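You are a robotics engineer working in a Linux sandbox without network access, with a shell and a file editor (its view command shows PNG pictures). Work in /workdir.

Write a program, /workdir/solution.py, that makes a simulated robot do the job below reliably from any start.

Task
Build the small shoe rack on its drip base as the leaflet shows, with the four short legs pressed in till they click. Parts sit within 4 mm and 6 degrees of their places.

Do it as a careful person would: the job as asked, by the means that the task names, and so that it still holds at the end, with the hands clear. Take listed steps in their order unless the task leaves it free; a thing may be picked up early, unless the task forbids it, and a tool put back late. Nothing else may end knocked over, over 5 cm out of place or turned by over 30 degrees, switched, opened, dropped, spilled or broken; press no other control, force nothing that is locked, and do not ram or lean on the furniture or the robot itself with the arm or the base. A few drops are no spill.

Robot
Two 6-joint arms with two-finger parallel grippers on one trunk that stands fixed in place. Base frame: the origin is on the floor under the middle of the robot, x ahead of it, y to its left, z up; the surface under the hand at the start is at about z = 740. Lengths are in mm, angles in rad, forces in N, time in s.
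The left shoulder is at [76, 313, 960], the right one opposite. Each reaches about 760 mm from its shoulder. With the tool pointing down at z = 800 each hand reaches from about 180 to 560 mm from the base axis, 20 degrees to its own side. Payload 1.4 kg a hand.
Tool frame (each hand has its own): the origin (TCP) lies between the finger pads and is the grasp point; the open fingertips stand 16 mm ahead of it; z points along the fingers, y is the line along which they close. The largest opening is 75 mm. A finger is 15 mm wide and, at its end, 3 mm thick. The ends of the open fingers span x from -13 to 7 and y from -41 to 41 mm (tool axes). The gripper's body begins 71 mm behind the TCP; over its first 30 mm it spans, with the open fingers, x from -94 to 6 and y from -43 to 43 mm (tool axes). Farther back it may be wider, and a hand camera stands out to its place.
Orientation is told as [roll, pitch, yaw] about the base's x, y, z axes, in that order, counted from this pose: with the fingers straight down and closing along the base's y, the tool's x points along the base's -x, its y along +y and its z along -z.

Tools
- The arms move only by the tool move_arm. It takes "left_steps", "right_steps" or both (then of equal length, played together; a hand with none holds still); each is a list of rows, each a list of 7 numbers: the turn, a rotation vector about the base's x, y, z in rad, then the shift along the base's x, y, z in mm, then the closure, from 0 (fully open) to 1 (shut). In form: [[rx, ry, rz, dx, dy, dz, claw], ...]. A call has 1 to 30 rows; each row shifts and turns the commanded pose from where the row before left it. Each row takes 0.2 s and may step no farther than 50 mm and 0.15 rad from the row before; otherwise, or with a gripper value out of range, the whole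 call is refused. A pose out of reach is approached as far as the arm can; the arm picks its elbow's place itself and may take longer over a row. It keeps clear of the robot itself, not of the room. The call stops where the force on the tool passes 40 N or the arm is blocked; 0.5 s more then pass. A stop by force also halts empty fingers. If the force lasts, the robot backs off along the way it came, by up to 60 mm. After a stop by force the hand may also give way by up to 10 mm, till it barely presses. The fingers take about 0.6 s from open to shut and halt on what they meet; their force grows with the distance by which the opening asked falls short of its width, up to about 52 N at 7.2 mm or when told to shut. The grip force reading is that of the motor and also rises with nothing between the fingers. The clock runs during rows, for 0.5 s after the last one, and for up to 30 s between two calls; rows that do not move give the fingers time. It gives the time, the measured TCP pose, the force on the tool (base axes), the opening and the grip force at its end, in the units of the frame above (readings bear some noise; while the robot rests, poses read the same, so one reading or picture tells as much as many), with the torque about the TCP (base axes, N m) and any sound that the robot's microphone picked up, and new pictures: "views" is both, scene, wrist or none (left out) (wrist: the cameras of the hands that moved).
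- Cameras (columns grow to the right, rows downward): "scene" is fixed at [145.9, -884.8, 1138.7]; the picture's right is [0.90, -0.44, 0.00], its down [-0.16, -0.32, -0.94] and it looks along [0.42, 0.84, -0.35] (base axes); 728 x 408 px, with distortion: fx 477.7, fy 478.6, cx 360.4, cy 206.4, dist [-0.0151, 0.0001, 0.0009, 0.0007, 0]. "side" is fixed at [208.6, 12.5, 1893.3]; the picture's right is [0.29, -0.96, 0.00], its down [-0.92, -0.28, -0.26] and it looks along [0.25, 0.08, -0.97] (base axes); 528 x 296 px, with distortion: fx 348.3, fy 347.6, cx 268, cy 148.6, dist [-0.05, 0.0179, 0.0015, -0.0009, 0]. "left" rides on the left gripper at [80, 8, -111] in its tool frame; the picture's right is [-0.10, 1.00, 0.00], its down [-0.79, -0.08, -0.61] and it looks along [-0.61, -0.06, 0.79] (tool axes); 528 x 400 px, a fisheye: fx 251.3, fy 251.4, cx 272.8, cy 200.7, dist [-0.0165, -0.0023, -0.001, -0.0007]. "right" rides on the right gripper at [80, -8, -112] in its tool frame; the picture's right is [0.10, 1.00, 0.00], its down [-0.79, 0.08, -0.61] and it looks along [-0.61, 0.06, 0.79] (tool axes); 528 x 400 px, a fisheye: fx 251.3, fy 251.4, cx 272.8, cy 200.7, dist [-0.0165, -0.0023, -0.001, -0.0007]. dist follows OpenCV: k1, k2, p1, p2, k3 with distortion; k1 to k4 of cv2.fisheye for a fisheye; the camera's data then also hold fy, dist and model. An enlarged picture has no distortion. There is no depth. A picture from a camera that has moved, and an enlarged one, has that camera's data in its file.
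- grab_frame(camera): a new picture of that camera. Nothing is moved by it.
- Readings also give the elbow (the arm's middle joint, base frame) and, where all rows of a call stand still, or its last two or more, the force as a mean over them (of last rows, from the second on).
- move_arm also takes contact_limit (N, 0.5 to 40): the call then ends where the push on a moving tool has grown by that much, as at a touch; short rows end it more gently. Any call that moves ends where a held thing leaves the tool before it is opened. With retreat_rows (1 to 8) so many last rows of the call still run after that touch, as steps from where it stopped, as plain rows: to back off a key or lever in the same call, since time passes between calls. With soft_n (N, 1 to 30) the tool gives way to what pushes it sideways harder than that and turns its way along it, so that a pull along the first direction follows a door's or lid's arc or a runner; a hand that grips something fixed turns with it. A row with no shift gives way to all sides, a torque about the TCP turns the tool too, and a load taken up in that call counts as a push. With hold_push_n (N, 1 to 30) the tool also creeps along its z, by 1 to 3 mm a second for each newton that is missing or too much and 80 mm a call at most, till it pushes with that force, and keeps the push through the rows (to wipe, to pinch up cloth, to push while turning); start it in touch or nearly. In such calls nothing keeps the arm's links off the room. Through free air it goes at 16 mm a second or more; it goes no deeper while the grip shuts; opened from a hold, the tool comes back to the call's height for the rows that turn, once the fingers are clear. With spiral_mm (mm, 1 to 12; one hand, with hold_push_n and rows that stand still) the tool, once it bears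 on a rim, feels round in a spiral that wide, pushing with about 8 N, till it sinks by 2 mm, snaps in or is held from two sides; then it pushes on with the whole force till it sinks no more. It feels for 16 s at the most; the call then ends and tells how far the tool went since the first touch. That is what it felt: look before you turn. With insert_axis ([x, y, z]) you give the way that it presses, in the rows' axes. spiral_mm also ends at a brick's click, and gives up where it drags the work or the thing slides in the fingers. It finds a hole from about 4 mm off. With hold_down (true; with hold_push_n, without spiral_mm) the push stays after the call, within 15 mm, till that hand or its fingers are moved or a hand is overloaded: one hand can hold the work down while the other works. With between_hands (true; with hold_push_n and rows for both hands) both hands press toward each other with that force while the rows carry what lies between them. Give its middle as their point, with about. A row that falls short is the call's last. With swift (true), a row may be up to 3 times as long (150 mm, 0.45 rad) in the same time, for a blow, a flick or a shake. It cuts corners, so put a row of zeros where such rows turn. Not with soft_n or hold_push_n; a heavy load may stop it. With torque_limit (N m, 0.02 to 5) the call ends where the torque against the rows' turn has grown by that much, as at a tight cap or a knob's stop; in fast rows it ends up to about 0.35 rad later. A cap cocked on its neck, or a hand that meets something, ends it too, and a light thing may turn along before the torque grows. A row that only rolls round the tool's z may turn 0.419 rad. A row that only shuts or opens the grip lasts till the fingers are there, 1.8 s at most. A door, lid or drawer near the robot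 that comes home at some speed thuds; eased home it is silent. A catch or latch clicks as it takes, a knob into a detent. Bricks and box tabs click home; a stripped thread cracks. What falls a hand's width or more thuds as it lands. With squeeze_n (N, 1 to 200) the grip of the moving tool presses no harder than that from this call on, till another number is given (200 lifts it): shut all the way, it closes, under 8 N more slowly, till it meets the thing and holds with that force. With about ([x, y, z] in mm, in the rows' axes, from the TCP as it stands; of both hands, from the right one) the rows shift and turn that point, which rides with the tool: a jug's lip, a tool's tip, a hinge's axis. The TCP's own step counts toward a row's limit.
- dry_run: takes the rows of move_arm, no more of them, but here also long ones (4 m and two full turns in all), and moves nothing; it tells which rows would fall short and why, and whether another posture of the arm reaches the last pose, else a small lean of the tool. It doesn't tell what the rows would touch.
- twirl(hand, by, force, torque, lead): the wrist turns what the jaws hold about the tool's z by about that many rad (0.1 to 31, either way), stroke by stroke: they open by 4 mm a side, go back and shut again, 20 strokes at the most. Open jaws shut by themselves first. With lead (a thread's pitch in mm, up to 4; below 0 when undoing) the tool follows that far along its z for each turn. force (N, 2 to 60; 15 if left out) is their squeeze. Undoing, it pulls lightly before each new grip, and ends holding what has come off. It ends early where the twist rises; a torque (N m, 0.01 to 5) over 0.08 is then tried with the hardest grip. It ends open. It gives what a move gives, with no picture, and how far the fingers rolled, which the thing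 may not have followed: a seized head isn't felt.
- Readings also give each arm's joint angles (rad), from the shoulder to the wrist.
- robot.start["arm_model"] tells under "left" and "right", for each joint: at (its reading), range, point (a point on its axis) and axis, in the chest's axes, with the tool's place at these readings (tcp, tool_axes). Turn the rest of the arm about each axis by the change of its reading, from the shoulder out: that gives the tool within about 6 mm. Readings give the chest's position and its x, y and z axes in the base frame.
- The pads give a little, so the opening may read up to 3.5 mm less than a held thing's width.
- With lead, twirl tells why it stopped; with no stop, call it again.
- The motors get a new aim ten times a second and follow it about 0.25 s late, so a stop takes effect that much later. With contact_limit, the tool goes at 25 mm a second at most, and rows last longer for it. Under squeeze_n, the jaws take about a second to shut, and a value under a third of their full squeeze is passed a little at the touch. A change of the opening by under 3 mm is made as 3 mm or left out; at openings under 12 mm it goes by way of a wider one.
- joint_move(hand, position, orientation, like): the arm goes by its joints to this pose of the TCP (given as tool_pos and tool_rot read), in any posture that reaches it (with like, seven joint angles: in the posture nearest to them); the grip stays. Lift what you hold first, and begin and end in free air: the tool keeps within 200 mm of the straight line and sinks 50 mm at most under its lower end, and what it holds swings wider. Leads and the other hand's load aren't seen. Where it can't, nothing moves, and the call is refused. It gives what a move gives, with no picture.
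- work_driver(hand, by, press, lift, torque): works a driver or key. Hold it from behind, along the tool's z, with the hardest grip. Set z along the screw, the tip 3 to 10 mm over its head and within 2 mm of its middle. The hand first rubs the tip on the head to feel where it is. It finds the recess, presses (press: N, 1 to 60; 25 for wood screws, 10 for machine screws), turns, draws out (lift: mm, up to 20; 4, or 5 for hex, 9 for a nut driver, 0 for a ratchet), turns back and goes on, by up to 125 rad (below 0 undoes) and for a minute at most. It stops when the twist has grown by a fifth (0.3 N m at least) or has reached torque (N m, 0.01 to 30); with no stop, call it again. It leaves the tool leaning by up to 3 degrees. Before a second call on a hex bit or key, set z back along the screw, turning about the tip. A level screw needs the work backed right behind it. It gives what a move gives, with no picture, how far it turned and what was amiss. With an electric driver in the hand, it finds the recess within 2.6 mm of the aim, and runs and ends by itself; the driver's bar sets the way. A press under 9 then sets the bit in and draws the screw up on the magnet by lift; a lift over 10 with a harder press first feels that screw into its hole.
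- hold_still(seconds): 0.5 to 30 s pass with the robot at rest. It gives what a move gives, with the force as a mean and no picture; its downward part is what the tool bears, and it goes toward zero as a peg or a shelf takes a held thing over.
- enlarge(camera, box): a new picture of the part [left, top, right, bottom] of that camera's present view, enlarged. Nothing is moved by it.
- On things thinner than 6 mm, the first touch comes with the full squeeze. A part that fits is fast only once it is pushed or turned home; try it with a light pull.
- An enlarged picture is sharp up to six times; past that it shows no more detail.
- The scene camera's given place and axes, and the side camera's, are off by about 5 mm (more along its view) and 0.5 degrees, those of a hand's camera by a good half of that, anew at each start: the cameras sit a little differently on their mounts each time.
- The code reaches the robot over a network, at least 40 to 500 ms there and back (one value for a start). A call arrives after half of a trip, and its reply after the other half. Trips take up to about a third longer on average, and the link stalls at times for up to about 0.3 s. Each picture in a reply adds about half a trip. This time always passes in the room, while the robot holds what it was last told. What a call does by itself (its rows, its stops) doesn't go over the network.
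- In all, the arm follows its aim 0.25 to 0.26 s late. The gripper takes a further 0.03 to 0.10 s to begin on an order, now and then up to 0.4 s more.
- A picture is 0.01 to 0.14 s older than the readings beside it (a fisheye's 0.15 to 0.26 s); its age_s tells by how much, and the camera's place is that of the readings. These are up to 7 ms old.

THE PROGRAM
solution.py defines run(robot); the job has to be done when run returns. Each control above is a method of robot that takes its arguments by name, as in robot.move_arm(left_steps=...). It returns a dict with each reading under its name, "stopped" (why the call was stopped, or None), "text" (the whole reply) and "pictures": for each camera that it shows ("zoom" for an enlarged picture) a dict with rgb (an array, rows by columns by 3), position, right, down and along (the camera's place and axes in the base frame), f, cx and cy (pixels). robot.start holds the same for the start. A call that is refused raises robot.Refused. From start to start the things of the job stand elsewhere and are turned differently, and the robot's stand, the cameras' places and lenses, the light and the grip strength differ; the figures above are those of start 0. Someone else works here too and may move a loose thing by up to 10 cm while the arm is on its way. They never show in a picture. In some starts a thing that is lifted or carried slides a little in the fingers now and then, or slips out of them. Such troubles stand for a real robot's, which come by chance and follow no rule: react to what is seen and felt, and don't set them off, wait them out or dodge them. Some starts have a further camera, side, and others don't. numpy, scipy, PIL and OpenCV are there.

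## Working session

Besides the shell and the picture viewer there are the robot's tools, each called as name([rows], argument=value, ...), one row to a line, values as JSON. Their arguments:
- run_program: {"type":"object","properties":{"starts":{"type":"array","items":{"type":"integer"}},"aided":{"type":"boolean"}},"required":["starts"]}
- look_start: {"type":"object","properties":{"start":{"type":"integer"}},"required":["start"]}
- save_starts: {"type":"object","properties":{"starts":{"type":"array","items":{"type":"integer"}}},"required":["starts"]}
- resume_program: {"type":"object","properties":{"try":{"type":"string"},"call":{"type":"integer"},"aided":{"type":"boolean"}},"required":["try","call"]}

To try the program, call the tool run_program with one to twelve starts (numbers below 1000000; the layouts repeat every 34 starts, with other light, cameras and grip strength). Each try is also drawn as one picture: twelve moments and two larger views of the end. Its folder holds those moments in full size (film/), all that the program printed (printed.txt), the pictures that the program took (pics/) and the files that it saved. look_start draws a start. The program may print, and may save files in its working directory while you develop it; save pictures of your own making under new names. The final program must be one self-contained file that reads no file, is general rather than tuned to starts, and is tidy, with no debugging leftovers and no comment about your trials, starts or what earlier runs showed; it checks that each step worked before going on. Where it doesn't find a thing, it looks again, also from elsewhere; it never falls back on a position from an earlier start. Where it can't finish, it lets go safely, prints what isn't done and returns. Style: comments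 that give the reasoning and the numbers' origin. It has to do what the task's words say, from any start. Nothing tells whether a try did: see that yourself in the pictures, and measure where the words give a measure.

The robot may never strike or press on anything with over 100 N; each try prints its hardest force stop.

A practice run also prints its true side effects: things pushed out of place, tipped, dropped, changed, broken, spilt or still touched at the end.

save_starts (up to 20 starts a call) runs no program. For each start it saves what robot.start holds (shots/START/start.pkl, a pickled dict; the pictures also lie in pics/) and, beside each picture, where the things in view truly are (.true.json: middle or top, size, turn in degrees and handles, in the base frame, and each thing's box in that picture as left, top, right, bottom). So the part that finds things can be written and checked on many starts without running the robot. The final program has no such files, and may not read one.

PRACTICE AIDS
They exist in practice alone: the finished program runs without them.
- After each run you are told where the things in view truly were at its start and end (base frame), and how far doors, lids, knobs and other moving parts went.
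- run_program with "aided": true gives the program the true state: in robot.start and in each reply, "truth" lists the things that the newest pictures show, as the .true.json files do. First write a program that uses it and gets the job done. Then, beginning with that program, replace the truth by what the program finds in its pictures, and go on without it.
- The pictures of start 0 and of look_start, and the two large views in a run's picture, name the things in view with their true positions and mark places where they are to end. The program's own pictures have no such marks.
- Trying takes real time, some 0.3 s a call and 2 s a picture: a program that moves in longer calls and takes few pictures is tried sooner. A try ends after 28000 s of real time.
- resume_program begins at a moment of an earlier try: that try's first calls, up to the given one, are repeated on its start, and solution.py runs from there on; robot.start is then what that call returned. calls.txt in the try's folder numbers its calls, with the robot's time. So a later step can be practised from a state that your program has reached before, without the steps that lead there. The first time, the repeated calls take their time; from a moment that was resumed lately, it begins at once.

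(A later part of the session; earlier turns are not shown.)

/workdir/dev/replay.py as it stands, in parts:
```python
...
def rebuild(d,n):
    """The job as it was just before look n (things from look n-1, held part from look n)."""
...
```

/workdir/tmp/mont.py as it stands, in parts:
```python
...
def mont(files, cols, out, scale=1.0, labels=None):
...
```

```bash
cd /workdir && cat src/g_job.py
```

```text
# ------------------------------------------------------------------------------------------------
# The job.
# ------------------------------------------------------------------------------------------------
BASE_SEAT, BAR_DEPTH = 8.0, 20.0
HANDOVER = 3.0  # its cost, beside those of postures and gaps
IN_PADS = spread(2, 0.3, 2, 0.4, 2, 0.4)  # a held part can shift and turn only along the pads
NUDGED = spread(2, 2, 0, 0, 0, 1)         # a thing on the table that is about to be picked from
DEPTH = {"leg": BOSS_TOP - BASE_SEAT, "post": BAR_DEPTH, "handle": BAR_DEPTH, "bar": BAR_DEPTH, "rod": 12.0}
TIPS = {"leg": [[0, 0, 0]], "post": [[0, 0, 0]], "rod": [[0, -SOCKET_X, 0], [0, SOCKET_X, 0]],
        "bar": [[0, -SOCKET_Y, 0], [0, SOCKET_Y, 0]], "handle": [[0, -SOCKET_Y, 0], [0, SOCKET_Y, 0]]}
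PLAY = {"leg": spread(0.2, 0.2, 0.5, 0.7, 0.7, 0), "post": spread(0.6, 0.6, 0.5, 1.5, 1.5, 0),
        "bar": spread(1.5, 1.5, 0.7, 0.7, 1.5, 0.7), "rod": spread(1, 2, 0.7, 0.3, 0, 0.3),
        "handle": spread(1.5, 1.5, 0.7, 0.7, 2, 0.7)}
# A rod has only 2 mm of play at each end. So it comes down with one end low and 5 mm short of its wall,
# slides up to that wall, and only then is its other end lowered.
SLANT = pose(rot_x(-3 * DEG))
WAY_IN = {kind: [shift(0, 0, depth + 8), shift(0, 0, depth - 9)] for kind, depth in DEPTH.items()}
WAY_IN["rod"] = [shift(0, -5, 28) @ SLANT, shift(0, -5, 12) @ SLANT, shift(0, 2.5, 12) @ SLANT, shift(0, 2, 4)]


class Missing(Trouble):
    def __init__(self, body):
        super().__init__(f"the {body.kind} isn't where it was")
        self.body = body


class Slot:
    """A place in the rack. It follows the parts that carry it, as they were last seen."""

    def __init__(self, kind, base, x, y, under=()):
        self.kind, self.base, self.x, self.y, self.under, self.part = kind, base, x, y, under, None

    @property
    def carriers(self):
        return [slot.part for slot in self.under]

    def pose(self):
        base, under = self.base.pose, [slot.part.pose if slot.part else slot.pose() for slot in self.under]
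        if self.kind == "leg":
            return base @ shift(self.x, self.y, BASE_SEAT)
        if self.kind in ("post", "handle"):
            y = self.y * np.sign(under[0][:3, 1] @ base[:3, 1])
            return pose(rot_z(yaw_of(under[0])), apply(under[0], [0, y, BAR_HEIGHT - BAR_DEPTH]))
        if self.kind == "bar":  # its pockets face the middle
            tops = [T[:3, 3] + T[:3, 2] * (LEG if slot.kind == "leg" else POST) for T, slot in zip(under, self.under)]
            ends, along = np.array(tops) - BAR_DEPTH * EZ, -np.sign(self.x) * base[:3, 1]
        else:
            ends = np.array([apply(T, [0, self.y * np.sign(T[:3, 1] @ base[:3, 1]), POCKET_FLOOR + ROD_R]) for T in under])
            along = base[:3, 0]
        along = (ends[1] - ends[0]) * np.sign((ends[1] - ends[0]) @ along)
        return pose(rot_z(np.arctan2(-along[0], along[1])), ends.mean(0))


def rack_slots(base):
    """All places, as the leaflet's steps 2 to 8."""
    ends, sides = (-SOCKET_X, SOCKET_X), (-SOCKET_Y, SOCKET_Y)
    pegs = [Slot("leg", base, x, y) for x in ends for y in sides]
    steps = [pegs]
    for tier in range(2):
        bars = [Slot("bar", base, x, 0, [peg for peg in pegs if peg.x == x]) for x in ends]
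        rods = [Slot("rod", base, 0, y, bars) for y in (-POCKET_PITCH, 0, POCKET_PITCH)]
        pegs = [Slot("post", base, bar.x, y, [bar]) for bar in bars for y in sides]
        steps += [bars, rods, [Slot("handle", base, bar.x, 0, [bar]) for bar in bars] if tier else pegs]
    return steps


class Job(Table):
    steps = ()

    def stand_off(self, arm, T):
        """The nearest pose above or behind T that is well clear of all things, with a free line to T."""
        other, results = self.other(arm), []
        for direction in (EZ, -T[:3, 2], unit(EZ - T[:3, 2]), unit(-T[:3, 2] * [1, 1, 0] + 0.2 * EZ)):
            line = np.array([shift(*(d * direction)) @ T for d in range(0, 121, 8)])
            q = arm.calibration.joints(line)
            gaps = clearance(arm.balls(q, loaded=False), self.obstacles(), other.balls(other.q[None])[0])
            cost = posture_cost(q)
            for k in range(3, len(line)):
                results.append((cost[k] - min(gaps[1:k].min(), 6) - min(gaps[k], 15) / 2 + 0.1 * k, len(results), line[k]))
        return min(results)[2]

    # -- picking ---------------------------------------------------------------------------------
    def grasp(self, arm, part, twin, grip):
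        kind, other, root = part.kind, self.other(arm), part.chain()[-1]
        arm.set_opening(WIDTH[kind] + 2 * MARGIN)
        T = part.pose @ twin @ grip
        if other.held is part:
            self.go(arm, T @ shift(0, 0, -45))
            shares = self.look([arm], [other.hand])
        else:
            self.go(arm, self.stand_off(arm, T))
            root.sigma = np.maximum(root.sigma, NUDGED * (root is not self.base))
            shares = self.look([arm], list(dict.fromkeys([root, part])), lambda: [part.corners()] * (kind == "bar"))
        if shares.get(part, 0) < GONE - 0.05:
            raise Missing(part)
        T = part.pose @ twin @ grip
        arm.line(T, step=6)
        arm.settle(T, within=1.2)
        arm.set_opening(0)
        if abs(arm.width - WIDTH[kind] + 1.5) > 3.5:
            arm.set_opening(WIDTH[kind] + 2 * MARGIN)
            raise Trouble(f"the fingers missed the {kind}")
        slip = untwist(inv(arm.pose) @ part.pose @ twin @ grip) * [1, 0, 1, 0, 1, 0]
        arm.grip.put(arm.hand, twist(slip), IN_PADS)
        part.put(arm.grip, inv(grip), np.zeros(6))
        arm.held, other.held = part, None

    def let_go(self, arm, parent, place, sigma):
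        """Opens the fingers on a part that is supported at `place`, and takes the hand away."""
        part = arm.held
        arm.relax()
        arm.held = None
        part.put(parent, place if parent is None else inv(parent.pose) @ place, sigma)
        arm.set_opening(WIDTH[part.kind] + 2 * MARGIN)
        arm.line(self.stand_off(arm, arm.pose), step=6)

    def pick(self, arm, part, twin, grip):
        self.park(self.other(arm))
        self.grasp(arm, part, twin, grip)
        arm.line(raised(arm.pose, LIFT[part.kind]), step=5)

    def hand_over(self, giver, meeting, twin, grip):
        part, taker = giver.held, self.other(giver)
        self.go(giver, meeting)
        self.grasp(taker, part, twin, grip)
        giver.set_opening(WIDTH[part.kind] + 2 * MARGIN)
        giver.line(giver.pose @ shift(0, 0, -45))
        self.park(giver)

    # -- placing ---------------------------------------------------------------------------------
    def watch(self, arm, points, past):
        """A camera can't tell distance well, so the other arm comes to look at the points from across
        this one's line of sight. Returns the arms that look."""
        watcher, eye = self.other(arm), arm.eye.pose
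        blind, urgent = unit((points - eye[:3, 3]) * [1, 1, 0]), 1.5 - 0.5 * in_sight(apply(inv(eye), points), 0.9)

        def worth(eyes):
            rays = points - eyes[:, None]
            across, steep = abs(np.cross(unit(rays * [1, 1, 0]), blind)[..., 2]), -unit(rays)[..., 2]
            return (urgent * (0.2 + across) * np.clip(steep / 0.35, 0, 1) * np.clip((0.95 - steep) / 0.25, 0.3, 1)
                    / np.maximum(norm(rays), 200) * np.clip(cdist(eyes, past).min(1, keepdims=True) / 80, 0.1, 1))

        for _ in range(3):
            total, T = self.lookout(watcher, points, worth, 0.7)
            past.append((T @ watcher.eye.rel)[:3, 3])
            if total > 0 and self.route(watcher, T, 0) is not None:
                self.go(watcher, T, opening=0)
                return [arm, watcher]
        return [arm]

    def insert(self, arm, slot, twin):
        """Brings the held part into its slot, such that it has the pose slot.pose() @ twin there."""
        part, kind, past = arm.held, slot.kind, [np.zeros(3)]
        tips, way_in = np.array(TIPS[kind], float), WAY_IN[kind]

        def tool(place):
            return slot.pose() @ place @ twin @ inv(arm.grip.rel @ part.rel)

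        def offsets():
            return apply(inv(slot.pose()) @ part.pose @ inv(twin), tips) - tips

        def ends():
            return [apply(slot.pose(), tip + [[0, 0, DEPTH[kind] - 12], [0, 0, DEPTH[kind] + 22]]) for tip in tips]

        self.go(arm, tool(raised(way_in[0], 6)))
        for _ in range(4):
            arm.shake(tool(raised(way_in[0], 6)))
            lookers = self.watch(arm, apply(slot.pose(), tips + [0, 0, DEPTH[kind] + 5]), past)
            for _ in range(3):  # a look that corrects much has started far off, and is checked by another
                before = offsets()
                self.check_hold(arm, self.look(lookers, slot.carriers, ends), slot)
                change = norm((offsets() - before)[:, :2]).max()
                self.note_look(kind, before, offsets())
                arm.line(tool(way_in[0]), step=4)
                arm.settle(tool(way_in[0]), apply(arm.grip.rel @ part.rel @ inv(twin), tips))
                if change < 3:
                    break
            arm.clicked = False
            for place in way_in[1:]:
                arm.line(tool(place), step=2, learn=0)
            if offsets()[:, 2].max() < DEPTH[kind] - 4:
                arm.line(tool(shift(0, 0, -2)), step=3, learn=0)
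            for push in (3,) if kind == "rod" else (3, 5, 7):  # wriggling lets the chamfers lead the hand
                height = offsets()[:, 2].mean()
                arm.shake(tool(shift(0, 0, max(height - 3, 0))), (0, 0, -push), learn=0, size=0.7 if kind == "rod" else 1)
                if offsets()[:, 2].mean() < 1 and height < 3.5:
                    break
            if kind == "leg" and offsets()[0, 2] < 10:
                self.press(arm)
            elif offsets()[:, 2].mean() > 2:
                self.look(lookers, slot.carriers, ends)
            self.note_look('in', offsets(), offsets())
            if arm.clicked if kind == "leg" else offsets()[:, 2].max() < 7:
                break
            arm.relax()
            arm.line(raised(arm.pose, way_in[0][2, 3] + 6 - offsets()[:, 2].mean()), step=4)
        else:
            raise Trouble(f"the {kind} doesn't go in")
        slot.part = part
        self.let_go(arm, self.base, slot.pose(), PLAY[kind])
        if kind != "leg":
            self.verify([slot], lookers, ends)

    def press(self, arm):
        """Pushes a leg home. It clicks at 7 to 15 N; from about 25 N on the arm counts as blocked."""
        for push in (10, 14, 18, 21, 24):
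            if not arm.clicked:
                try:
                    arm.line(arm.pose, force=(0, 0, -push), learn=0, rest=3)
                except Trouble:
                    return

    def check_hold(self, arm, shares, slot):
        if shares.get(arm.held, 1) < GONE - 0.1:
            raise Trouble(f"the {slot.kind} doesn't show in the fingers")
        for body in slot.carriers or [self.base]:
            if shares.get(body, 1) < GONE - 0.1:
                raise Missing(body)

    def verify(self, slots, arms, close=None):
        """Looks whether the parts sit in these slots. One that doesn't is taken as loose again."""
        for slot in slots:
            slot.part.sigma = PLAY[slot.kind] + spread(0, 0, 2, 0.7 * (len(TIPS[slot.kind]) > 1), 0, 0)
        shares = self.look(arms, [slot.part for slot in slots], close)
        for slot in slots:
            part, tips = slot.part, np.array(TIPS[slot.kind], float)
            off = apply(inv(slot.pose()) @ part.pose, tips) - tips
            part.sigma = PLAY[slot.kind]
            self.note_look('PLACED ' + slot.kind + f' {shares.get(part, -1):.2f}', off, off)
            if shares.get(part, 1) < GONE - 0.05 or off[:, 2].max() > 3.5:
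                slot.part, part.home = None, part.rel
                raise Trouble(f"the {slot.kind} doesn't sit in its place")

    def note_look(self, *a):
        pass

    # -- choosing --------------------------------------------------------------------------------
    def loose_parts(self, slot):
        """The parts that may go into a slot. One that is at it already is in the way of any other."""
        used = [s.part for step in self.steps for s in step]
        parts = [b for b in self.obstacles() if b.kind == slot.kind and b not in used]
        return [b for b in parts if b.parent is self.base] or parts

    def fetch(self, slot):
        """Picks up the part that is easiest to bring to the slot. Returns the arm that holds it."""
        kind, (grips, liking), bodies, parts = slot.kind, GRIPS[slot.kind], self.obstacles(), self.loose_parts(slot)
        clear = [b for b in bodies if not (b in parts and b.parent is self.base)]
        there = {arm: reach_table(arm, kind, slot.pose(), grips, clear)[0] + liking for arm in self.arms}
        here = {(arm, part): reach_table(arm, kind, part.pose, grips, bodies) for arm in self.arms for part in parts}
        plans = [(cost[k] + there[arm][k], arm, part, k) for (arm, part), (cost, _) in here.items()
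                 for k in [np.argmin(cost + there[arm])]]
        if min(p[0] for p in plans) > 6 and kind != "bar":
            tried, crowd = set(), crowding(kind)
            for cost, arm, part, k in sorted(((c + liking[k], arm, part, k) for (arm, part), (cost, _) in here.items()
                                              for k, c in enumerate(cost) if np.isfinite(c)), key=lambda p: p[0] + crowd[p[3]]):
                if (arm, k) not in tried and len(tried) < 8:
                    tried.add((arm, k))
                    plans.append((cost + plan_handover(arm, self.other(arm), kind, grips[k], there[self.other(arm)],
                                                       bodies)[0] + HANDOVER, arm, part, k))
        if min(p[0] for p in plans) > 9 and kind == "bar":
            if self.turn_bar(here, there, min(p[0] for p in plans)):
                return self.fetch(slot)
        cost, arm, part, k = min(plans, key=lambda p: p[0])
        self.note(kind, cost, arm.side, grips[k], None)
        if not np.isfinite(cost):
            raise Trouble(f"no hand can bring a {kind} to its place")
        self.pick(arm, part, inv(part.pose) @ here[arm, part][1][k], grips[k])
        return arm

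    def fill(self, slot):
        kind, (grips, liking) = slot.kind, GRIPS[slot.kind]
        arm = next((arm for arm in self.arms if arm.held), None) or self.fetch(slot)
        other, grip, bodies = self.other(arm), inv(arm.held.rel), self.obstacles()
        cost, place = reach_table(arm, kind, slot.pose(), grip[None], bodies)
        if cost[0] > HANDOVER + 1 and kind != "bar":
            plan = plan_handover(arm, other, kind, grip, reach_table(other, kind, slot.pose(), grips, bodies)[0] + liking, bodies)
            if plan[0] + HANDOVER < cost[0]:
                self.note(kind, plan[0], other.side, plan[3], plan[1:])
                self.hand_over(arm, *plan[1:])
                arm, (cost, place) = other, reach_table(other, kind, slot.pose(), plan[3][None], bodies)
        if not np.isfinite(cost[0]):
            raise Trouble(f"the {kind} can't be brought to its place as it is held")
        self.insert(arm, slot, inv(slot.pose()) @ place[0])

    def note(self, *a):
        pass

    def free_spots(self, part, keep_clear=()):
        """Places on the table, well clear of all else, where a bar may be stood."""
        front = min(b.corners()[:, 0].min() for b in self.roots()) + 4  # the table is known to reach this far
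        spots = np.array([on_table(x, y, yaw * DEG) for x in np.arange(front, 620, 25) for y in range(-425, 426, 25)
                          for yaw in range(0, 360, 15)])
        balls = placed(spots, np.array([[0, y, 32, 11] for y in np.linspace(-70, 70, 6)]))
        good = balls[:, :, 0].min(1) >= front
        spots, balls = spots[good], balls[good]
        balls[..., 2] += 0
        bodies = [b for b in self.obstacles(part) if b.parent is None] + list(keep_clear)
        flat = [Body("", block_shape(([*b.shape.low[:2], 0], [*b.shape.high[:2], 100])), None, b.pose) for b in bodies]
        return spots[clearance(balls, flat) > 18]

    def turn_bar(self, here, there, limit):
        """Stands a bar somewhere else, such that a hand can then bring it to its place."""
        grips, liking = GRIPS["bar"]
        results = []
        for part in {part for _, part in here}:
            spots, bodies = self.free_spots(part), self.obstacles(part)

            def rough(arm, costs):
                best = np.argsort(costs)[np.isfinite(np.sort(costs))][:24:2]
                if not len(best):
                    return np.full(len(spots), np.inf)
                return (posture_cost(inverse(spots[:, None] @ grips[best], arm.side)) + costs[best]).min(1)

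            total = (np.min([rough(arm, here[arm, part][0] + liking) for arm in self.arms], 0)
                     + np.min([rough(arm, there[arm]) for arm in self.arms], 0))
            for k in np.argsort(total)[:60:6]:
                if np.isfinite(total[k]):
                    at = {arm: reach_table(arm, "bar", spots[k], grips, bodies)[0] for arm in self.arms}
                    after = min((at[arm] + there[arm]).min() for arm in self.arms)
                    for arm in self.arms:
                        first = here[arm, part][0] + liking + at[arm]
                        if after < limit - 2:
                            results.append((first.min() + after, arm, part, first.argmin(), spots[k]))
        cost, arm, part, k, spot = min(results, key=lambda r: r[0], default=(np.inf,) * 5)
        if not np.isfinite(cost):
            return False
        self.note("turn bar", cost, arm.side, grips[k], spot)
        self.pick(arm, part, np.eye(4), grips[k])
        self.stand(arm, spot)
        return True

    def stand(self, arm, spot):
        part = arm.held

        def tool(height):
            return raised(spot, height) @ inv(arm.grip.rel @ part.rel)

        self.go(arm, tool(36))
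        self.look([arm])
        arm.line(tool(6), step=5)
        arm.settle(tool(6), within=2)
        arm.line(tool(-3), step=2.5, learn=0)
        self.let_go(arm, None, on_table(*part.pose[:2, 3], yaw_of(part.pose)), NUDGED)
        self.look([arm], [part])

    # -- the whole -------------------------------------------------------------------------------
    def recover(self, trouble):
        """Brings both arms into free air after a step went wrong, and seeks what has gone missing."""
        for arm in self.arms:
            arm.relax()
            if arm.held and arm.width < WIDTH[arm.held.kind] - 5:
                trouble, part, arm.held = Missing(arm.held), arm.held, None
                part.put(None, part.pose, NEW)
            if clearance(arm.balls(arm.q[None]), self.obstacles())[0] < 6:
                arm.line(raised(arm.pose, 30) if arm.held else self.stand_off(arm, arm.pose), step=5)
        if isinstance(trouble, Missing):
            root = trouble.body.chain()[-1]
            if root.kind in ("bar", "holder", "rest"):
                family, T = self.family(root), root.pose
                self.things = [b for b in self.things if b not in family]
                self.seek([family], T[:2, 3], 80)

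    def build(self):
        self.steps = self.steps or rack_slots(self.base)
        for step in self.steps:
            for slot in sorted(step, key=lambda s: -s.pose()[0, 3]):
                for attempt in range(6):
                    try:
                        if slot.part is None:
                            self.fill(slot)
                        break
                    except Trouble as trouble:
                        print("TROUBLE", trouble)
                        self.recover(trouble)
                else:
                    raise Trouble(f"a {slot.kind} isn't in its place")
        for arm in self.arms:
            self.park(arm)
```

```bash
cd /workdir && cat dev/hooks.py dev/stub_job.py dev/wrap.py dev/replay.py dev/t32.py dev/t33.py dev/dbg.py dev/paper.py
```

```text
import os
os.environ['OMP_NUM_THREADS']=os.environ['OPENBLAS_NUM_THREADS']='1'
from wrap import *
import re
cv2.setNumThreads(1)
S=dict(n=0,calls=0,t=0,pics=0)
class Spy:
    def __init__(s,r): s.r=r;s.start=r.start;s.Refused=r.Refused
    def __getattr__(s,k):
        def f(**kw):
            S['calls']+=1;r=getattr(s.r,k)(**kw);S['pics']+=len(r.get('pictures') or {})
            if 'time' in r: S['t']=r['time']
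            odd=[l for l in r['text'].split('\n') if not re.match(r'(time|left|right|chest|stops so|truth|picture|\s*$)',l)]
            if odd and k=='move_arm': print(f"   [{S['calls']}] !!",' | '.join(odd)[:400])
            return r
        return f
def hook(cls,name):
    def deco(g):
        f=getattr(cls,name);setattr(cls,name,lambda self,*a,**k:g(f,self,*a,**k))
    return deco
V=[]
@hook(Table,'picture')
def _(f,self,arm,points=None):
    v=f(self,arm,points);V.append(v);return v
def fmt(v): return '['+' '.join(f'{x:.1f}' for x in v)+']'
def record(self,**more):
    S['n']+=1;os.makedirs('ov',exist_ok=True);idx={b:i for i,b in enumerate(self.things)}
    pickle.dump(dict(arms=[dict(side=a.side,hand=a.pose,eye=a.eye.rel,width=a.width,q=a.q,held=idx.get(a.held),grip=a.grip.rel,sigma=a.hand.sigma,looks=list(a.calibration.looks)) for a in self.arms],
        things=[(b.kind,b.pose,idx.get(b.parent),b.sigma) for b in self.things],pics=[(int(v.eye is self.arms[1].eye),{**v.lens,'rgb':cv2.imencode('.png',v.lens['rgb'])[1]}) for v in V],**more),open(f"ov/{S['n']:03d}.pkl",'wb'))
    for i,v in enumerate(V): cv2.imwrite(f"ov/{S['n']:03d}_{i}.jpg",overlay(v,self.things,1.5 if v.model else 1.1),[cv2.IMWRITE_JPEG_QUALITY,90])
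    V.clear()
@hook(Table,'look')
def _(f,self,arms,focus=(),*a,**k):
    P=[x.pose.copy() for x in arms];before={b:b.pose.copy() for b in list(focus)+[self.base]};t0=time.process_time()
    r=f(self,arms,focus,*a,**k);n=len(V);record(self,before=P)
    print(f"  [{S['calls']}] look{S['n']} x{n}",*[x.side[0]+fmt(way(T,x.pose)*D6) for x,T in zip(arms,P)],' '.join(f"{b.kind}:{r.get(b,-1):.2f}{fmt(untwist(inv(T)@b.pose)*D6)}" for b,T in before.items()),
          *[f"held {r.get(x.held,-1):.2f}{fmt(untwist(x.grip.rel)*D6)}" for x in self.arms if x.held],f'{time.process_time()-t0:.1f}s',flush=True)
    return r
@hook(Table,'go_look')
def _(f,self,*a,**k):
    arm=f(self,*a,**k);S['P']=arm.pose.copy();return arm
@hook(Table,'fit')
def _(f,self,arms,*a,**k):
    r=f(self,arms,*a,**k);P=S.pop('P',None)
    if P is not None:
        record(self,before=[P]);print(f"  [{S['calls']}] scout{S['n']}",arms[0].side[0],fmt(way(P,arms[0].pose)*D6),'known',[b.kind for b in self.roots()],f'cpu {time.process_time():.0f}',flush=True)
    return r
@hook(Table,'confirm')
def _(f,self,family,T,*a):
    print('  lead',family[0].kind,T[:2,3].round(),f'{yaw_of(T)/DEG:.0f}');return f(self,family,T,*a)
Table.note_find=lambda self,b,score,hit,total,worst:print(f"      find {b.kind} {score if isinstance(score,str) else round(float(score),2)} {b.pose[:2,3].round()} {yaw_of(b.pose)/DEG:.0f} hit {hit:.0f}/{total:.0f} worst {worst:.2f}")
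def compare(job):
    T=[b for b in truth_things(start_number()) if b.parent is None]
    for b in job.things:
        if b.parent is None and b.kind in('base','bar','holder','rest','leaflet'):
            t=min((t for t in T if t.kind==b.kind),key=lambda t:norm(t.pose[:3,3]-b.pose[:3,3]));print('   vs truth',b.kind,fmt((b.pose-t.pose)[:2,3]),f'{wrap(yaw_of(b.pose)-yaw_of(t.pose),np.pi if b.kind in("base","rest") else 2*np.pi)/DEG:.1f}')
@hook(Arm,'line')
def _(f,self,T,*a,**k):
    f(self,T,*a,**k);r=self.reply
    print(f"    [{S['calls']}] line {self.side[0]}",fmt(T[:3,3]),'err',fmt(way(T,self.pose)*D6),'F',np.round(r[self.side+'_ft_force'],0),k.get('force',''))
@hook(Arm,'shake')
def _(f,self,T,*a,**k):
    f(self,T,*a,**k);r=self.reply
    print(f"    [{S['calls']}] shake {self.side[0]}",fmt(T[:3,3]),'err',fmt(way(T,self.pose)*D6),'F',np.round(r[self.side+'_ft_force'],0),a)
@hook(Arm,'set_opening')
def _(f,self,o):
    P=self.pose.copy();f(self,o);print(f"    [{S['calls']}] open {self.side[0]} {o:.0f} -> {self.width}",fmt(way(P,self.pose)*D6))
@hook(Table,'go')
def _(f,self,arm,T,*a,**k):
    f(self,arm,T,*a,**k);print(f"    [{S['calls']}] go {arm.side[0]}",fmt(T[:3,3]),'err',fmt(way(T,arm.pose)*D6),'q',arm.q,'t',S['t'])
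def start_number(): return int(os.getcwd().split('start')[-1])
def checkpoint(job):
    os.makedirs('ck',exist_ok=True)
    r=job.robot;keep=[(a,a.reply,a.view) for a in job.arms];job.__dict__.pop('views',None);lo=job.lookouts
    job.robot=job.lookouts=None
    for a in job.arms: a.robot=None;a.reply={k:x for k,x in a.reply.items() if k!='pictures'};a.view=View(a.view.lens,a.eye)
    pickle.dump((job,S),open(f"ck/{S['calls']:04d}_{S['t']:.1f}.pkl",'wb'))
    job.robot=r;job.lookouts=lo
    for a,rep,v in keep: a.robot=r;a.reply=rep;a.view=v
    print(f"CHECKPOINT call {S['calls']} t {S['t']} pics {S['pics']} cpu {time.process_time():.0f}",flush=True)
def restore(robot):
    t=robot.start['time']
    if not t: return None
    f=sorted(glob.glob(f'/workdir/runs/*_start{start_number()}/ck/*_{t:.1f}.pkl'))[-1];print('RESTORE',f)
    job,s=pickle.load(open(f,'rb'));S.update(s);job.robot=Spy(robot);job.lookouts={a:lookouts(a.side) for a in job.arms}
    for a in job.arms: a.robot=job.robot
    for b in job.things:
        if b.kind in SHAPES: b.shape=SHAPES[b.kind]
    return job
@hook(Job,'fill')
def _(f,self,*a,**k):
    checkpoint(self);return f(self,*a,**k)
import sys;sys.path.insert(0,'/workdir/dev')
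from hooks import *
def run(robot):
    try:
        job=restore(robot)
        if job is None:
            job=Job(Spy(robot));job.survey();compare(job)
        job.build();msg='DONE'
    except Exception as e: traceback.print_exc(file=sys.stdout);msg=repr(e)
    print(' '*2600+msg)
from dbg import *
import json, traceback
def truth_things(s):
    T={}
    for f in glob.glob(f'/workdir/shots/{s%34}/pics/*.true.json'):
        for t in json.load(open(f))['things']: T[(t['name'],tuple(t['centre']))]=t
    T=list(T.values());B=[];mk=lambda k,p,T,sg=None:B.append(Body(k,SHAPES[k],p,T,sg)) or B[-1]
    get=lambda n:[t for t in T if t['name']==n]
    t=get('drip base')[0];mk('base',None,on_table(*t['centre'][:2],t['yaw']*DEG),STANDING)
    for t in get('side bar'): mk('bar',None,on_table(*t['centre'][:2],t['yaw']*DEG),STANDING)
    P=np.array([t['centre'][:2] for t in get('long post')]);h=np.array(get('hoop handle')[0]['centre'][:2]);d=unit(P.mean(0)-h)
    H=mk('holder',None,on_table(*(P.mean(0)-90*d),np.arctan2(d[1],d[0])),STANDING);x,y,a=pickle.load(open('/workdir/dev/leaflets.pkl','rb'))[s%34];mk('card',mk('leaflet',None,on_table(x,y,a*DEG),STANDING),pose(rot_y(29.7*DEG),[0,0,46]))
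    for y in np.linspace(-70,70,4):
        mk('leg',H,shift(-90,y,6),spread(.3,.3,0,1,1,0));mk('post',H,shift(90,y,6),spread(.3,.3,0,1,1,0))
    for x in (-35,30): mk('handle',H,shift(x,0,6),spread(.5,.5,0,0,1,.3))
    R=get('shelf rod');c=np.mean([t['centre'] for t in R],0);rest=mk('rest',None,on_table(*c[:2],R[0]['yaw']*DEG+np.pi/2),STANDING)
    for k in range(6): mk('rod',rest,shift((k-2.5)*38,0,23),spread(.5,1.5,0,0,0,.1))
    return B
def init_truth(job,s):
    job.things=truth_things(s);job.base=job.things[0]
def gdesc(g):
    return f'{g[:3,3].round(0)} z{g[:3,2].round(2)}'
Job.note=lambda self,k,c,side,g,h:print(f'== {k} cost {c:.1f} {side} {gdesc(g)}', '' if h is None else (f'HANDOVER {gdesc(h[0])} {gdesc(h[2])}' if isinstance(h,tuple) and h else f'-> {h[:2,3].round(0)} {yaw_of(h)/DEG:.0f}' if not isinstance(h,tuple) else 'NONE'),flush=True)
Job.note_look=lambda self,k,a,b:print('    *',k,*[str(x.round(1)) for x in a],*(['->']+[str(x.round(1)) for x in b])*(not np.allclose(a,b)),flush=True)
from hooks import *
import hooks
def rebuild(d,n):
    """The job as it was just before look n (things from look n-1, held part from look n)."""
    R=lambda k:pickle.load(open(f'/workdir/runs/{d}/ov/{k:03d}.pkl','rb'));r,prev=R(n),R(n-1);s=int(d.split('start')[-1])
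    pics=[{**p,'rgb':cv2.imdecode(p['rgb'],1)} for _,p in r['pics']];who=[k for k,_ in r['pics']]
    class Rob:
        start=pickle.load(open(f'/workdir/shots/{s%34}/start.pkl','rb'))
        def grab_frame(self,camera): return dict(pictures={camera:next(p for p,k in zip(pics,who) if k==(camera=='right') and p.get('model')=='fisheye')})
        def enlarge(self,camera,box):
            i=next(i for i,(p,k) in enumerate(zip(pics,who)) if p is not None and k==(camera=='right') and p.get('model')!='fisheye');p,pics[i]=pics[i],{'model':'fisheye'};return dict(pictures={'zoom':p})
    job=Job.__new__(Job);job.robot=Rob();job.arms=[Arm(job.robot,h) for h in SIDE]
    for a,x,y in zip(job.arms,r['arms'],prev['arms']):
        a.q=x['q'];a.width=x['width'];a.hand.shape=HandShape(a.width);a.eye.rel=x['eye'];a.calibration.looks=y['looks'];a.calibration.solve();a.reckon()
    B=[Body(k,SHAPES.get(k) or block_shape(([0,0,-9],[1,1,-8]))) for k,*_ in r['things']];same=len(prev['things'])==len(B)
    for i,(b,(k,T,p,sg)) in enumerate(zip(B,r['things'])):
        src=prev['things'] if same and prev['things'][i][2]==p else r['things']
        b.put(None if p is None else B[p],src[i][1] if p is None else inv(src[p][1])@src[i][1],src[i][3])
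    for a,x,y in zip(job.arms,r['arms'],prev['arms']):
        if x['held'] is not None:
            a.held=B[x['held']];a.grip.put(a.hand,y['grip'] if y['held']==x['held'] else np.eye(4),IN_PADS);a.held.put(a.grip,inv(x['hand']@x['grip'])@r['things'][x['held']][1],np.zeros(6))
    job.things=B;job.base=next(b for b in B if b.kind=='base');job.rec=r;job.who=who;job.pics=pics
    return job
def views_of(job):
    return [View(p,job.arms[k].eye,job.screens(job.arms[k],job.arms[k].hand)) for p,k in zip(job.pics,job.who)]
from replay import *
job=rebuild(sys.argv[1],int(sys.argv[2]));V_=views_of(job);arm=job.arms[job.who[0]];v=V_[0];P=arm.pose.copy()
print('sigma',arm.hand.sigma*D6,len(arm.calibration.looks));world=outlined(job.obstacles());ims=[overlay(v,job.things,1.2)]
seen=samples([v],world);free=[arm.hand];blur=3
for start in [np.zeros(6)]+search(seen[0],free,6,blur):
    arm.hand.rel=P;nudge(free,start);a=way(P,arm.pose)*D6;refine(seen,free,7,(3,2.4,1.8,1.2,1));m=merit(seen,free);b=way(P,arm.pose)*D6
    for _ in range(2): nudge(free,scatter(seen,free));refine(seen,free,4,(1.5,1.2))
    print(fmt(a),fmt(b),f'{m:.0f}',fmt(way(P,arm.pose)*D6),f'{merit(seen,free):.0f} strain {(strain(free)**2).sum():.0f}',[f'{k.kind}{h:.0f}/{t:.0f}' for k,(h,t) in agreement(seen).items() if t>3]);ims.append(overlay(v,job.things,1.2))
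mont(ims[:6],3,'/workdir/tmp/a.png')
from wrap import *
rows=[]
for s in list(range(0,40))+[68,69,70,71,102,103]:
    st=pickle.load(open(f'/workdir/shots/{s}/start.pkl','rb'))
    for h in SIDE:
        p=st['pictures'][h];col=np.log(cv2.GaussianBlur(p['rgb'].astype(np.float32),(0,0),.7)+6);br,co=col.mean(2),col[...,2]-col[...,0]
        g=(slice(345,398),slice(225,320));up=(slice(0,150),slice(120,420));c=co[up].ravel();b=br[up].ravel();w=c<np.median(co[g])-.25
        rows.append((np.median(co[g]),np.median(br[g]),np.median(c[w]) if w.sum()>500 else np.nan,np.median(b[w]) if w.sum()>500 else np.nan))
R=np.array(rows);print('finger cool, bright, wood cool, bright');print(np.nanpercentile(R,[0,5,50,95,100],axis=0));print(np.nanpercentile(R[:,2:]-R[:,:2],[0,5,50,95,100],axis=0))
import sys,glob,pickle,time,os
sys.path[:0]=['/workdir/tmp']
for _f in sorted(glob.glob('/workdir/src/[a-z]_*.py')): exec(compile(open(_f).read(),_f,'exec'))
from mont import mont
np.set_printoptions(precision=2,suppress=True,linewidth=170)
D6=np.array([1,1,1,1/DEG,1/DEG,1/DEG])
def overlay(view,bodies,scale=2,gamma=0.7):
    im=cv2.resize((255*(view.lens['rgb']/255.)**gamma).astype(np.uint8)[:,:,::-1],None,fx=scale,fy=scale,interpolation=cv2.INTER_CUBIC)
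    bodies=[b for b in bodies if len(b.shape.edges)]
    if not bodies: return im
    s=Samples(view,bodies)
    for u,k in zip(s.pixels,s.owner): cv2.circle(im,tuple(((u*scale+(scale-1)/2)*16).astype(int)),14,[(0,0,255),(0,255,0),(255,0,255),(0,255,255),(255,255,0),(255,0,0)][k%6],-1,cv2.LINE_AA,4)
    return im
from wrap import *
class Fake:
    Refused=KeyError
    def __init__(s,start):
        s.start=pickle.load(open(f'/workdir/shots/{start}/start.pkl','rb'));s.r={k:v for k,v in s.start.items() if k!='pictures'};s.T={h:read_pose(s.r,h) for h in SIDE};s.t=0;s.n=0
    def move_arm(s,**kw):
        for h in SIDE:
            for row in kw.get(h+'_steps',[]):
                s.T[h]=moved(s.T[h],np.r_[row[3:6],row[:3]]);s.t+=.2;w=75.5*(1-row[6])
                s.r[h+'_grip_width']=w if w>1 else max(getattr(s,'last',{}).get(h,0)-2*MARGIN-1,0)
                if w>1: s.last={**getattr(s,'last',{}),h:w}
            s.r[h+'_tool_pos']=s.T[h][:3,3].copy();s.r[h+'_tool_rot']=Rotation.from_matrix(s.T[h][:3,:3]@DOWN).as_euler('xyz')
        s.t+=.7;s.n+=1
        return dict(s.r)
Arm.FRICTION=np.zeros(6);Arm.STIFFNESS=np.full(6,1e12)
Job.look=lambda self,arm,focus=(),close=():{b:1 for b in self.things}
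W=[]
def insert(self,arm,slot,twin):
    part=arm.held;tool=lambda P:slot.pose()@P@twin@inv(arm.grip.rel@part.rel);kind=slot.kind
    self.go(arm,tool(raised(WAY_IN[kind][0],6)));pts=apply(slot.pose(),np.array(TIPS[kind])+[0,0,DEPTH[kind]+5])
    L=self.watch(arm,pts,[np.zeros(3)]);w=L[-1];r=pts-w.eye.pose[:3,3]
    seen=~hidden(w.eye.pose[:3,3],pts,self.screens(w,w.hand)())&(np.array([off_axis(w,p[None]) for p in pts])<.8)
    W.append(f"{kind[0]}:"+('-' if len(L)<2 else '/'.join(f"{n:.0f}@{np.arcsin(a)/DEG:.0f}" if v else 'x' for v,n,a in zip(seen,norm(r)/10,abs(np.cross(unit(r*[1,1,0]),unit((pts-arm.eye.pose[:3,3])*[1,1,0]))[:,2])))))
    arm.line(tool(np.eye(4)));slot.part=part;self.let_go(arm,slot.base,slot.pose(),PLAY[slot.kind])
Job.insert=insert
def rec(self,t): raise t
Job.recover=rec
if __name__=='__main__':
    starts=[int(a) for a in sys.argv[1:]] or range(34)
    for s in starts:
        costs=[]
        if len(starts)>2: Job.note=lambda self,k,c,side,g,h:costs.append(f"{k[0]}{side[0].upper()}{'*' if h is not None else ''}{c:.0f}")
        R=Fake(s);job=Job(R);init_truth(job,s);t0=time.time()
        try: job.build();res='ok'
        except Trouble as e: res=str(e)
        print(s,' '.join(costs),res,f'{time.time()-t0:.0f}s sim {R.t:.0f} calls {R.n}',flush=True);print('      ',*W) if os.environ.get('W') else 0;W.clear()
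```

```bash
cd /workdir && ls runs | tail -8 && for s in 1 7 15 25; do ls runs/024_start$s/ov/*.pkl | wc -l; done; grep -E "look[0-9]+ " runs/024_start1/printed.txt | cut -c1-210 | head -40; cat tmp/mont.py
```

```text
023_start31
023_start32
023_start6
023_start8
024_start1
024_start15
024_start25
024_start7
83
79
35
80
  [28] look9 x1 l[2.5 1.1 0.6 -0.5 -0.5 -0.2] holder:0.84[-0.4 -0.3 0.0 0.0 0.0 -0.1] leg:0.90[-0.3 -0.1 -0.0 -0.4 0.0 -0.1] base:-1.00[0.0 0.0 0.0 0.0 0.0 0.0] 0.5s
  [38] look10 x3 l[-2.4 -0.9 -1.7 0.2 0.9 0.0] r[2.2 -1.4 -1.6 -0.3 0.2 0.3] base:0.81[0.6 -0.2 0.0 0.0 0.0 -0.1] held 0.84[-0.2 -0.0 -0.9 -0.1 -0.2 0.0] 1.4s
  [44] look11 x2 l[-0.2 -0.2 -0.4 -0.0 -0.0 0.1] r[-1.8 0.5 -0.2 -0.3 -0.1 -0.1] base:0.82[0.0 0.0 0.0 0.0 0.0 0.0] held 0.90[-0.2 -0.1 -1.6 -0.1 -0.2 0.1] 0.7s
  [58] look12 x1 l[0.4 1.5 0.3 0.0 -0.4 -0.2] holder:0.72[-0.7 -0.9 0.0 0.0 0.0 -0.1] leg:0.83[-0.6 -0.8 0.0 -0.3 0.1 -0.1] base:-1.00[0.0 0.0 0.0 0.0 0.0 0.0] 0.5s
  [69] look13 x3 l[-1.7 0.2 -4.7 0.3 0.6 -0.1] r[1.5 2.4 0.9 0.1 0.2 -0.2] base:0.74[-0.3 -0.2 0.0 0.0 0.0 -0.1] held 0.83[1.4 0.0 -1.7 -0.0 -0.1 0.0] 1.2s
  [75] look14 x2 l[-0.3 -0.6 0.1 -0.0 -0.1 -0.0] r[1.0 0.4 -1.3 0.3 0.6 0.4] base:0.77[-0.1 -0.0 0.0 0.0 0.0 -0.0] held 0.84[0.9 -0.0 -1.5 0.0 0.4 -0.0] 0.6s
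  [92] look15 x1 l[0.3 1.8 -0.6 0.2 -0.2 -0.0] holder:0.77[-0.2 0.4 0.0 0.0 0.0 -0.1] leg:0.86[-0.2 0.5 -0.0 -0.1 0.1 -0.1] base:0.78[-0.2 0.0 0.0 0.0 0.0 0.0] 0.5s
  [101] look16 x3 l[0.6 1.4 -0.2 0.1 -0.0 0.2] r[0.9 -0.6 -0.7 -0.3 -0.1 -0.0] base:0.77[-0.1 0.1 0.0 0.0 0.0 0.1] held 0.89[0.9 -0.2 -1.2 0.1 -0.1 -0.1] 1.4s
  [117] look17 x1 l[0.6 0.5 -0.2 0.1 -0.0 -0.0] holder:0.83[-0.5 -0.2 0.0 0.0 0.0 -0.3] leg:0.86[-0.8 0.2 0.0 0.2 0.0 -0.3] base:0.80[-0.1 -0.0 0.0 0.0 0.0 -0.0] 0.5s
  [127] look18 x3 l[0.8 1.8 -1.1 0.0 0.1 0.2] r[0.6 0.6 0.5 -0.1 0.0 0.0] base:0.81[-0.1 0.1 0.0 0.0 0.0 0.0] held 0.89[0.3 -0.1 -2.5 -0.0 0.3 0.0] 1.2s
  [141] look19 x1 l[-0.6 1.5 -2.8 0.1 -0.2 0.2] bar:0.85[1.7 -1.6 0.0 0.0 0.0 0.3] base:0.80[0.2 -0.1 0.0 0.0 0.0 0.0] 0.5s
  [150] look20 x3 l[-0.2 -1.0 0.2 -0.1 0.1 -0.1] r[-0.5 0.3 -0.2 -0.1 0.0 -0.0] leg:0.80[0.0 0.3 0.0 -0.0 -0.1 0.1] leg:0.87[-0.2 0.4 -0.1 -0.1 -0.1 0.1] base:0.77[-0.1 0.1 0.0 0.0 0.0 0.1] held 0.73[-0.5 0.1 -
  [163] look21 x3 l[-0.2 -0.3 -0.9 0.0 0.0 0.0] r[0.5 -0.3 0.2 0.1 -0.0 0.0] bar:0.73[-0.3 0.4 0.2 0.4 0.6 0.1] base:0.74[0.2 -0.0 0.0 0.0 0.0 -0.0] 0.9s
  [168] look22 x2 r[1.2 -0.6 -1.7 -0.4 -0.0 0.1] bar:0.75[1.0 -0.2 0.0 0.0 0.0 -0.2] base:0.71[-0.0 -0.3 0.0 0.0 0.0 -0.0] 1.1s
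  [181] look23 x3 r[0.5 1.2 1.0 0.1 0.3 0.2] l[-0.3 -0.4 1.0 0.4 -0.0 0.1] leg:0.84[-0.5 0.1 0.1 0.1 0.2 0.0] leg:0.79[-0.6 0.2 0.2 0.1 0.3 0.0] base:0.72[-0.6 0.2 0.0 0.0 0.0 0.0] held 0.71[2.7 -0.1 0.2 0.5 0.
  [192] look24 x3 r[-0.3 -0.6 -1.2 -0.0 -0.0 -0.1] l[0.3 0.4 -1.0 -0.4 0.0 -0.1] bar:0.74[-0.1 -0.5 -0.5 -0.4 -0.1 0.1] base:0.77[0.0 0.1 0.0 0.0 0.0 -0.0] 1.1s
  [196] look25 x1 r[1.3 0.9 0.2 0.1 0.1 0.2] rest:-1.00[-0.1 0.5 0.0 0.0 0.0 0.1] rod:0.77[-0.2 0.4 0.0 0.0 0.0 0.1] base:0.81[-0.0 0.1 0.0 0.0 0.0 -0.0] 0.6s
  [205] look26 x3 r[-1.4 1.4 -0.4 0.1 -0.0 -0.1] l[-2.5 -1.1 0.7 0.1 -0.1 0.2] bar:0.90[-1.3 1.4 0.7 0.2 0.5 -0.3] bar:0.82[0.2 -0.7 0.1 -0.0 -0.5 0.1] base:0.81[0.3 -0.2 0.0 0.0 0.0 -0.1] held 0.85[1.9 -0.1 0.
  [219] look27 x2 r[-0.6 -0.5 -0.5 -0.1 0.1 -0.1] l[2.5 1.1 -0.7 -0.1 0.1 -0.2] rod:0.74[0.1 1.2 -0.5 0.1 -0.0 0.0] base:0.79[0.4 -0.0 0.0 0.0 0.0 0.0] 1.0s
  [222] look28 x1 r[-0.0 0.5 0.4 0.0 -0.1 -0.0] rest:-1.00[1.5 0.0 0.0 0.0 0.0 0.1] rod:0.72[1.3 -0.1 0.0 0.0 0.0 0.1] base:0.83[-0.2 0.0 0.0 0.0 0.0 0.0] 0.5s
  [231] look29 x3 r[-0.2 0.5 0.6 0.1 -0.1 0.1] l[0.1 -1.2 -0.6 0.3 -0.3 0.1] bar:0.73[1.8 -0.5 -0.5 -0.1 0.2 0.1] bar:0.70[0.6 2.1 -1.1 0.2 -0.2 0.1] base:0.76[-0.2 -0.1 0.0 0.0 0.0 0.0] held 0.71[3.1 0.0 2.7 0
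  [245] look30 x2 r[0.1 -1.5 -0.6 -0.0 -0.0 -0.2] l[-0.1 1.2 0.6 -0.3 0.3 -0.1] rod:0.76[-1.0 2.1 -0.1 0.1 0.0 -0.1] base:0.71[1.9 0.2 0.0 0.0 0.0 -0.0] 1.0s
  [248] look31 x1 r[-0.7 1.4 0.3 0.1 -0.2 -0.2] rest:-1.00[0.2 0.5 0.0 0.0 0.0 0.0] rod:0.69[0.5 0.6 0.0 0.0 0.0 0.0] base:0.82[-0.4 -0.3 0.0 0.0 0.0 0.0] 0.6s
  [259] look32 x4 r[-0.8 1.6 -0.2 0.1 -0.0 0.2] l[-0.1 -0.7 -0.1 0.0 0.2 -0.1] bar:0.79[-3.6 -0.8 0.3 -0.1 0.8 0.5] bar:0.71[0.5 0.8 0.3 -0.4 0.0 -0.4] base:0.79[-1.4 0.0 0.0 0.0 0.0 0.0] held 0.69[0.2 -0.0 -1.
  [266] look33 x3 r[-0.1 1.1 0.0 -0.0 -0.0 0.1] l[-0.1 -0.4 -0.8 0.0 0.3 -0.1] bar:0.80[0.0 -0.0 0.0 0.1 0.1 0.0] bar:0.71[0.2 0.3 -0.0 -0.1 0.0 -0.1] base:0.82[-0.2 -0.1 0.0 0.0 0.0 -0.0] held 0.75[0.3 -0.1 0.
  [273] look34 x3 r[0.5 -0.3 -0.1 -0.1 -0.0 -0.0] l[-0.7 -0.3 -0.7 0.1 0.1 -0.0] bar:0.78[-0.2 0.1 -0.1 0.1 0.2 -0.1] bar:0.70[0.0 -0.2 -0.0 -0.0 -0.0 0.0] base:0.78[-0.0 0.1 0.0 0.0 0.0 0.0] held 0.80[-1.2 -0.
  [287] look35 x3 r[0.0 0.6 -0.4 -0.0 -0.1 -0.0] l[-0.5 -0.1 -0.8 0.1 0.2 -0.1] rod:0.58[-0.6 0.1 -2.8 -0.1 -0.0 0.1] base:0.77[-0.0 -0.0 0.0 0.0 0.0 0.0] 1.3s
  [291] look36 x1 l[0.7 0.2 0.4 0.1 0.1 -0.1] holder:0.68[-0.5 0.4 0.0 0.0 0.0 -0.2] post:0.84[-0.7 0.1 -0.0 -0.2 0.4 -0.2] base:0.70[-0.5 0.1 0.0 0.0 0.0 0.1] 0.8s
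  [302] look37 x3 l[-0.4 -1.0 2.3 0.1 -0.1 0.0] r[-0.1 -0.6 0.6 -0.1 0.1 -0.1] bar:0.82[-1.6 -2.0 0.8 0.2 2.1 -0.5] base:0.74[0.5 -0.1 0.0 0.0 0.0 -0.1] held 0.86[-0.6 0.0 -0.8 0.1 -0.2 -0.0] 2.2s
  [314] look38 x2 l[-0.5 0.5 1.1 0.1 0.3 0.1] r[0.1 0.6 -0.6 0.1 -0.1 0.1] post:0.87[0.2 0.6 0.6 0.2 0.1 -0.1] base:0.83[0.1 -0.3 0.0 0.0 0.0 -0.1] 0.9s
  [318] look39 x1 l[-0.4 -0.3 2.3 0.3 -0.0 -0.1] holder:0.47[-0.2 -0.1 0.0 0.0 0.0 -0.3] post:0.81[-0.3 -0.6 -0.0 0.2 -0.2 -0.3] base:0.75[-0.1 0.1 0.0 0.0 0.0 0.1] 0.6s
  [330] look40 x3 l[-0.3 0.5 0.9 0.2 0.1 0.2] r[-0.2 -0.4 0.4 0.1 0.3 0.1] bar:0.74[2.3 -0.2 -0.2 -0.2 -2.0 -0.3] base:0.77[0.4 -0.0 0.0 0.0 0.0 0.0] held 0.89[-0.2 -0.1 0.9 -0.0 0.2 0.1] 1.5s
  [342] look41 x2 l[-0.1 0.8 -0.2 0.2 0.0 0.1] r[0.9 1.9 0.5 -0.1 -0.1 -0.0] post:0.92[-0.2 0.3 0.3 -0.2 -0.1 -0.0] base:0.74[-0.2 -0.0 0.0 0.0 0.0 -0.0] 0.6s
  [345] look42 x1 l[0.9 0.2 -0.1 0.0 0.1 -0.1] holder:0.84[0.0 -0.1 0.0 0.0 0.0 0.1] post:0.89[0.1 -0.0 -0.0 -0.3 0.9 0.1] base:0.80[-0.2 0.0 0.0 0.0 0.0 0.0] 0.5s
  [354] look43 x3 l[-0.4 -0.2 -0.2 0.0 -0.1 0.1] r[-0.1 -0.9 -1.9 -0.2 -0.1 -0.0] bar:0.79[0.5 0.3 -0.0 0.2 -0.8 0.3] base:0.79[0.1 0.0 0.0 0.0 0.0 -0.0] held 0.87[4.5 -0.1 0.2 -0.0 -0.9 0.0] 2.0s
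  [366] look44 x2 l[-0.4 -1.6 -1.1 0.1 -0.2 -0.1] r[0.1 0.9 1.9 0.2 0.1 0.0] post:0.90[0.4 0.3 -0.4 0.1 0.3 0.1] base:0.72[-0.1 -0.5 0.0 0.0 0.0 0.1] 1.2s
  [369] look45 x1 l[0.4 0.6 0.7 0.0 0.2 -0.0] holder:0.56[-0.5 0.8 0.0 0.0 0.0 -0.2] post:0.86[-0.2 0.4 0.0 -0.1 0.3 -0.2] base:0.77[-0.5 0.2 0.0 0.0 0.0 -0.0] 0.5s
  [378] look46 x3 l[-2.4 0.2 -1.6 -0.1 -0.4 -0.0] r[-0.3 0.2 -2.2 0.1 -0.6 0.1] bar:0.77[0.2 0.5 -0.8 0.2 0.7 -0.0] base:0.76[0.3 -0.2 0.0 0.0 0.0 0.0] held 0.84[0.8 -0.1 0.2 -0.1 -0.5 0.1] 2.1s
  [391] look47 x2 l[-0.6 -1.0 -0.3 0.1 0.1 -0.2] r[0.3 -0.2 2.2 -0.1 0.6 -0.1] post:0.86[0.2 0.0 1.3 -0.5 0.5 -0.0] base:0.59[0.2 -0.2 0.0 0.0 0.0 -0.0] 1.0s
  [395] look48 x1 l[0.6 0.7 0.3 -0.1 -0.8 0.2] bar:0.81[-0.2 0.2 0.0 0.0 0.0 0.1] base:0.77[-0.4 0.2 0.0 0.0 0.0 -0.0] 0.5s
import cv2, numpy as np, sys
def mont(files, cols, out, scale=1.0, labels=None):
    ims=[cv2.imread(f) if isinstance(f,str) else f for f in files]
    h=max(i.shape[0] for i in ims); w=max(i.shape[1] for i in ims)
    rows=(len(ims)+cols-1)//cols
    M=np.zeros((rows*h,cols*w,3),np.uint8)
    for k,i in enumerate(ims):
        i=i.copy()
        if labels: cv2.putText(i,str(labels[k]),(5,18),0,0.6,(0,255,255),2)
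        M[(k//cols)*h:(k//cols)*h+i.shape[0],(k%cols)*w:(k%cols)*w+i.shape[1]]=i
    if scale!=1: M=cv2.resize(M,None,fx=scale,fy=scale,interpolation=cv2.INTER_AREA if scale<1 else cv2.INTER_CUBIC)
    cv2.imwrite(out,M)
if __name__=='__main__':
    out=sys.argv[1]; cols=int(sys.argv[2]); sc=float(sys.argv[3])
    mont(sys.argv[4:],cols,out,sc,[f.split('/')[-1][:-4] for f in sys.argv[4:]])
```

```bash
cd /workdir && export OMP_NUM_THREADS=1 OPENBLAS_NUM_THREADS=1 && cat > dev/t34.py <<'E'
from replay import *
ims=[]
for d,n in (('024_start25',16),('024_start15',28),('024_start1',60),('024_start7',50)):
    job=rebuild(d,n)
    for p,k in list(zip(job.pics,job.who))[:3:2]:
        import json
        first=sorted(glob.glob(f'/workdir/runs/{d}/pics/000_{("left","right")[k]}.png'))
        st=cv2.imread(first[0])[:,:,::-1] if first else None
        col=np.log(cv2.GaussianBlur(st.astype(np.float32),(0,0),.7)+6);g=col[345:398,225:320];fc=np.median(g[...,2]-g[...,0]);fb=np.median(g.mean(2))
        col=np.log(cv2.GaussianBlur(p['rgb'].astype(np.float32),(0,0),.7)+6);co=col[...,2]-col[...,0]-fc+.46;br=col.mean(2)
        ims.append(cv2.resize(p['rgb'][:,:,::-1],(528,400)));ims.append(cv2.resize(cv2.applyColorMap(np.clip((co+.1)/.8*255,0,255).astype(np.uint8),cv2.COLORMAP_JET),(528,400)))
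mont(ims,4,'/workdir/tmp/a.png')
E
ls runs/024_start25/pics | head -5; python3 dev/t34.py
```

```text
000_left.json
000_left.png
000_right.json
000_right.png
000_scene.json
```

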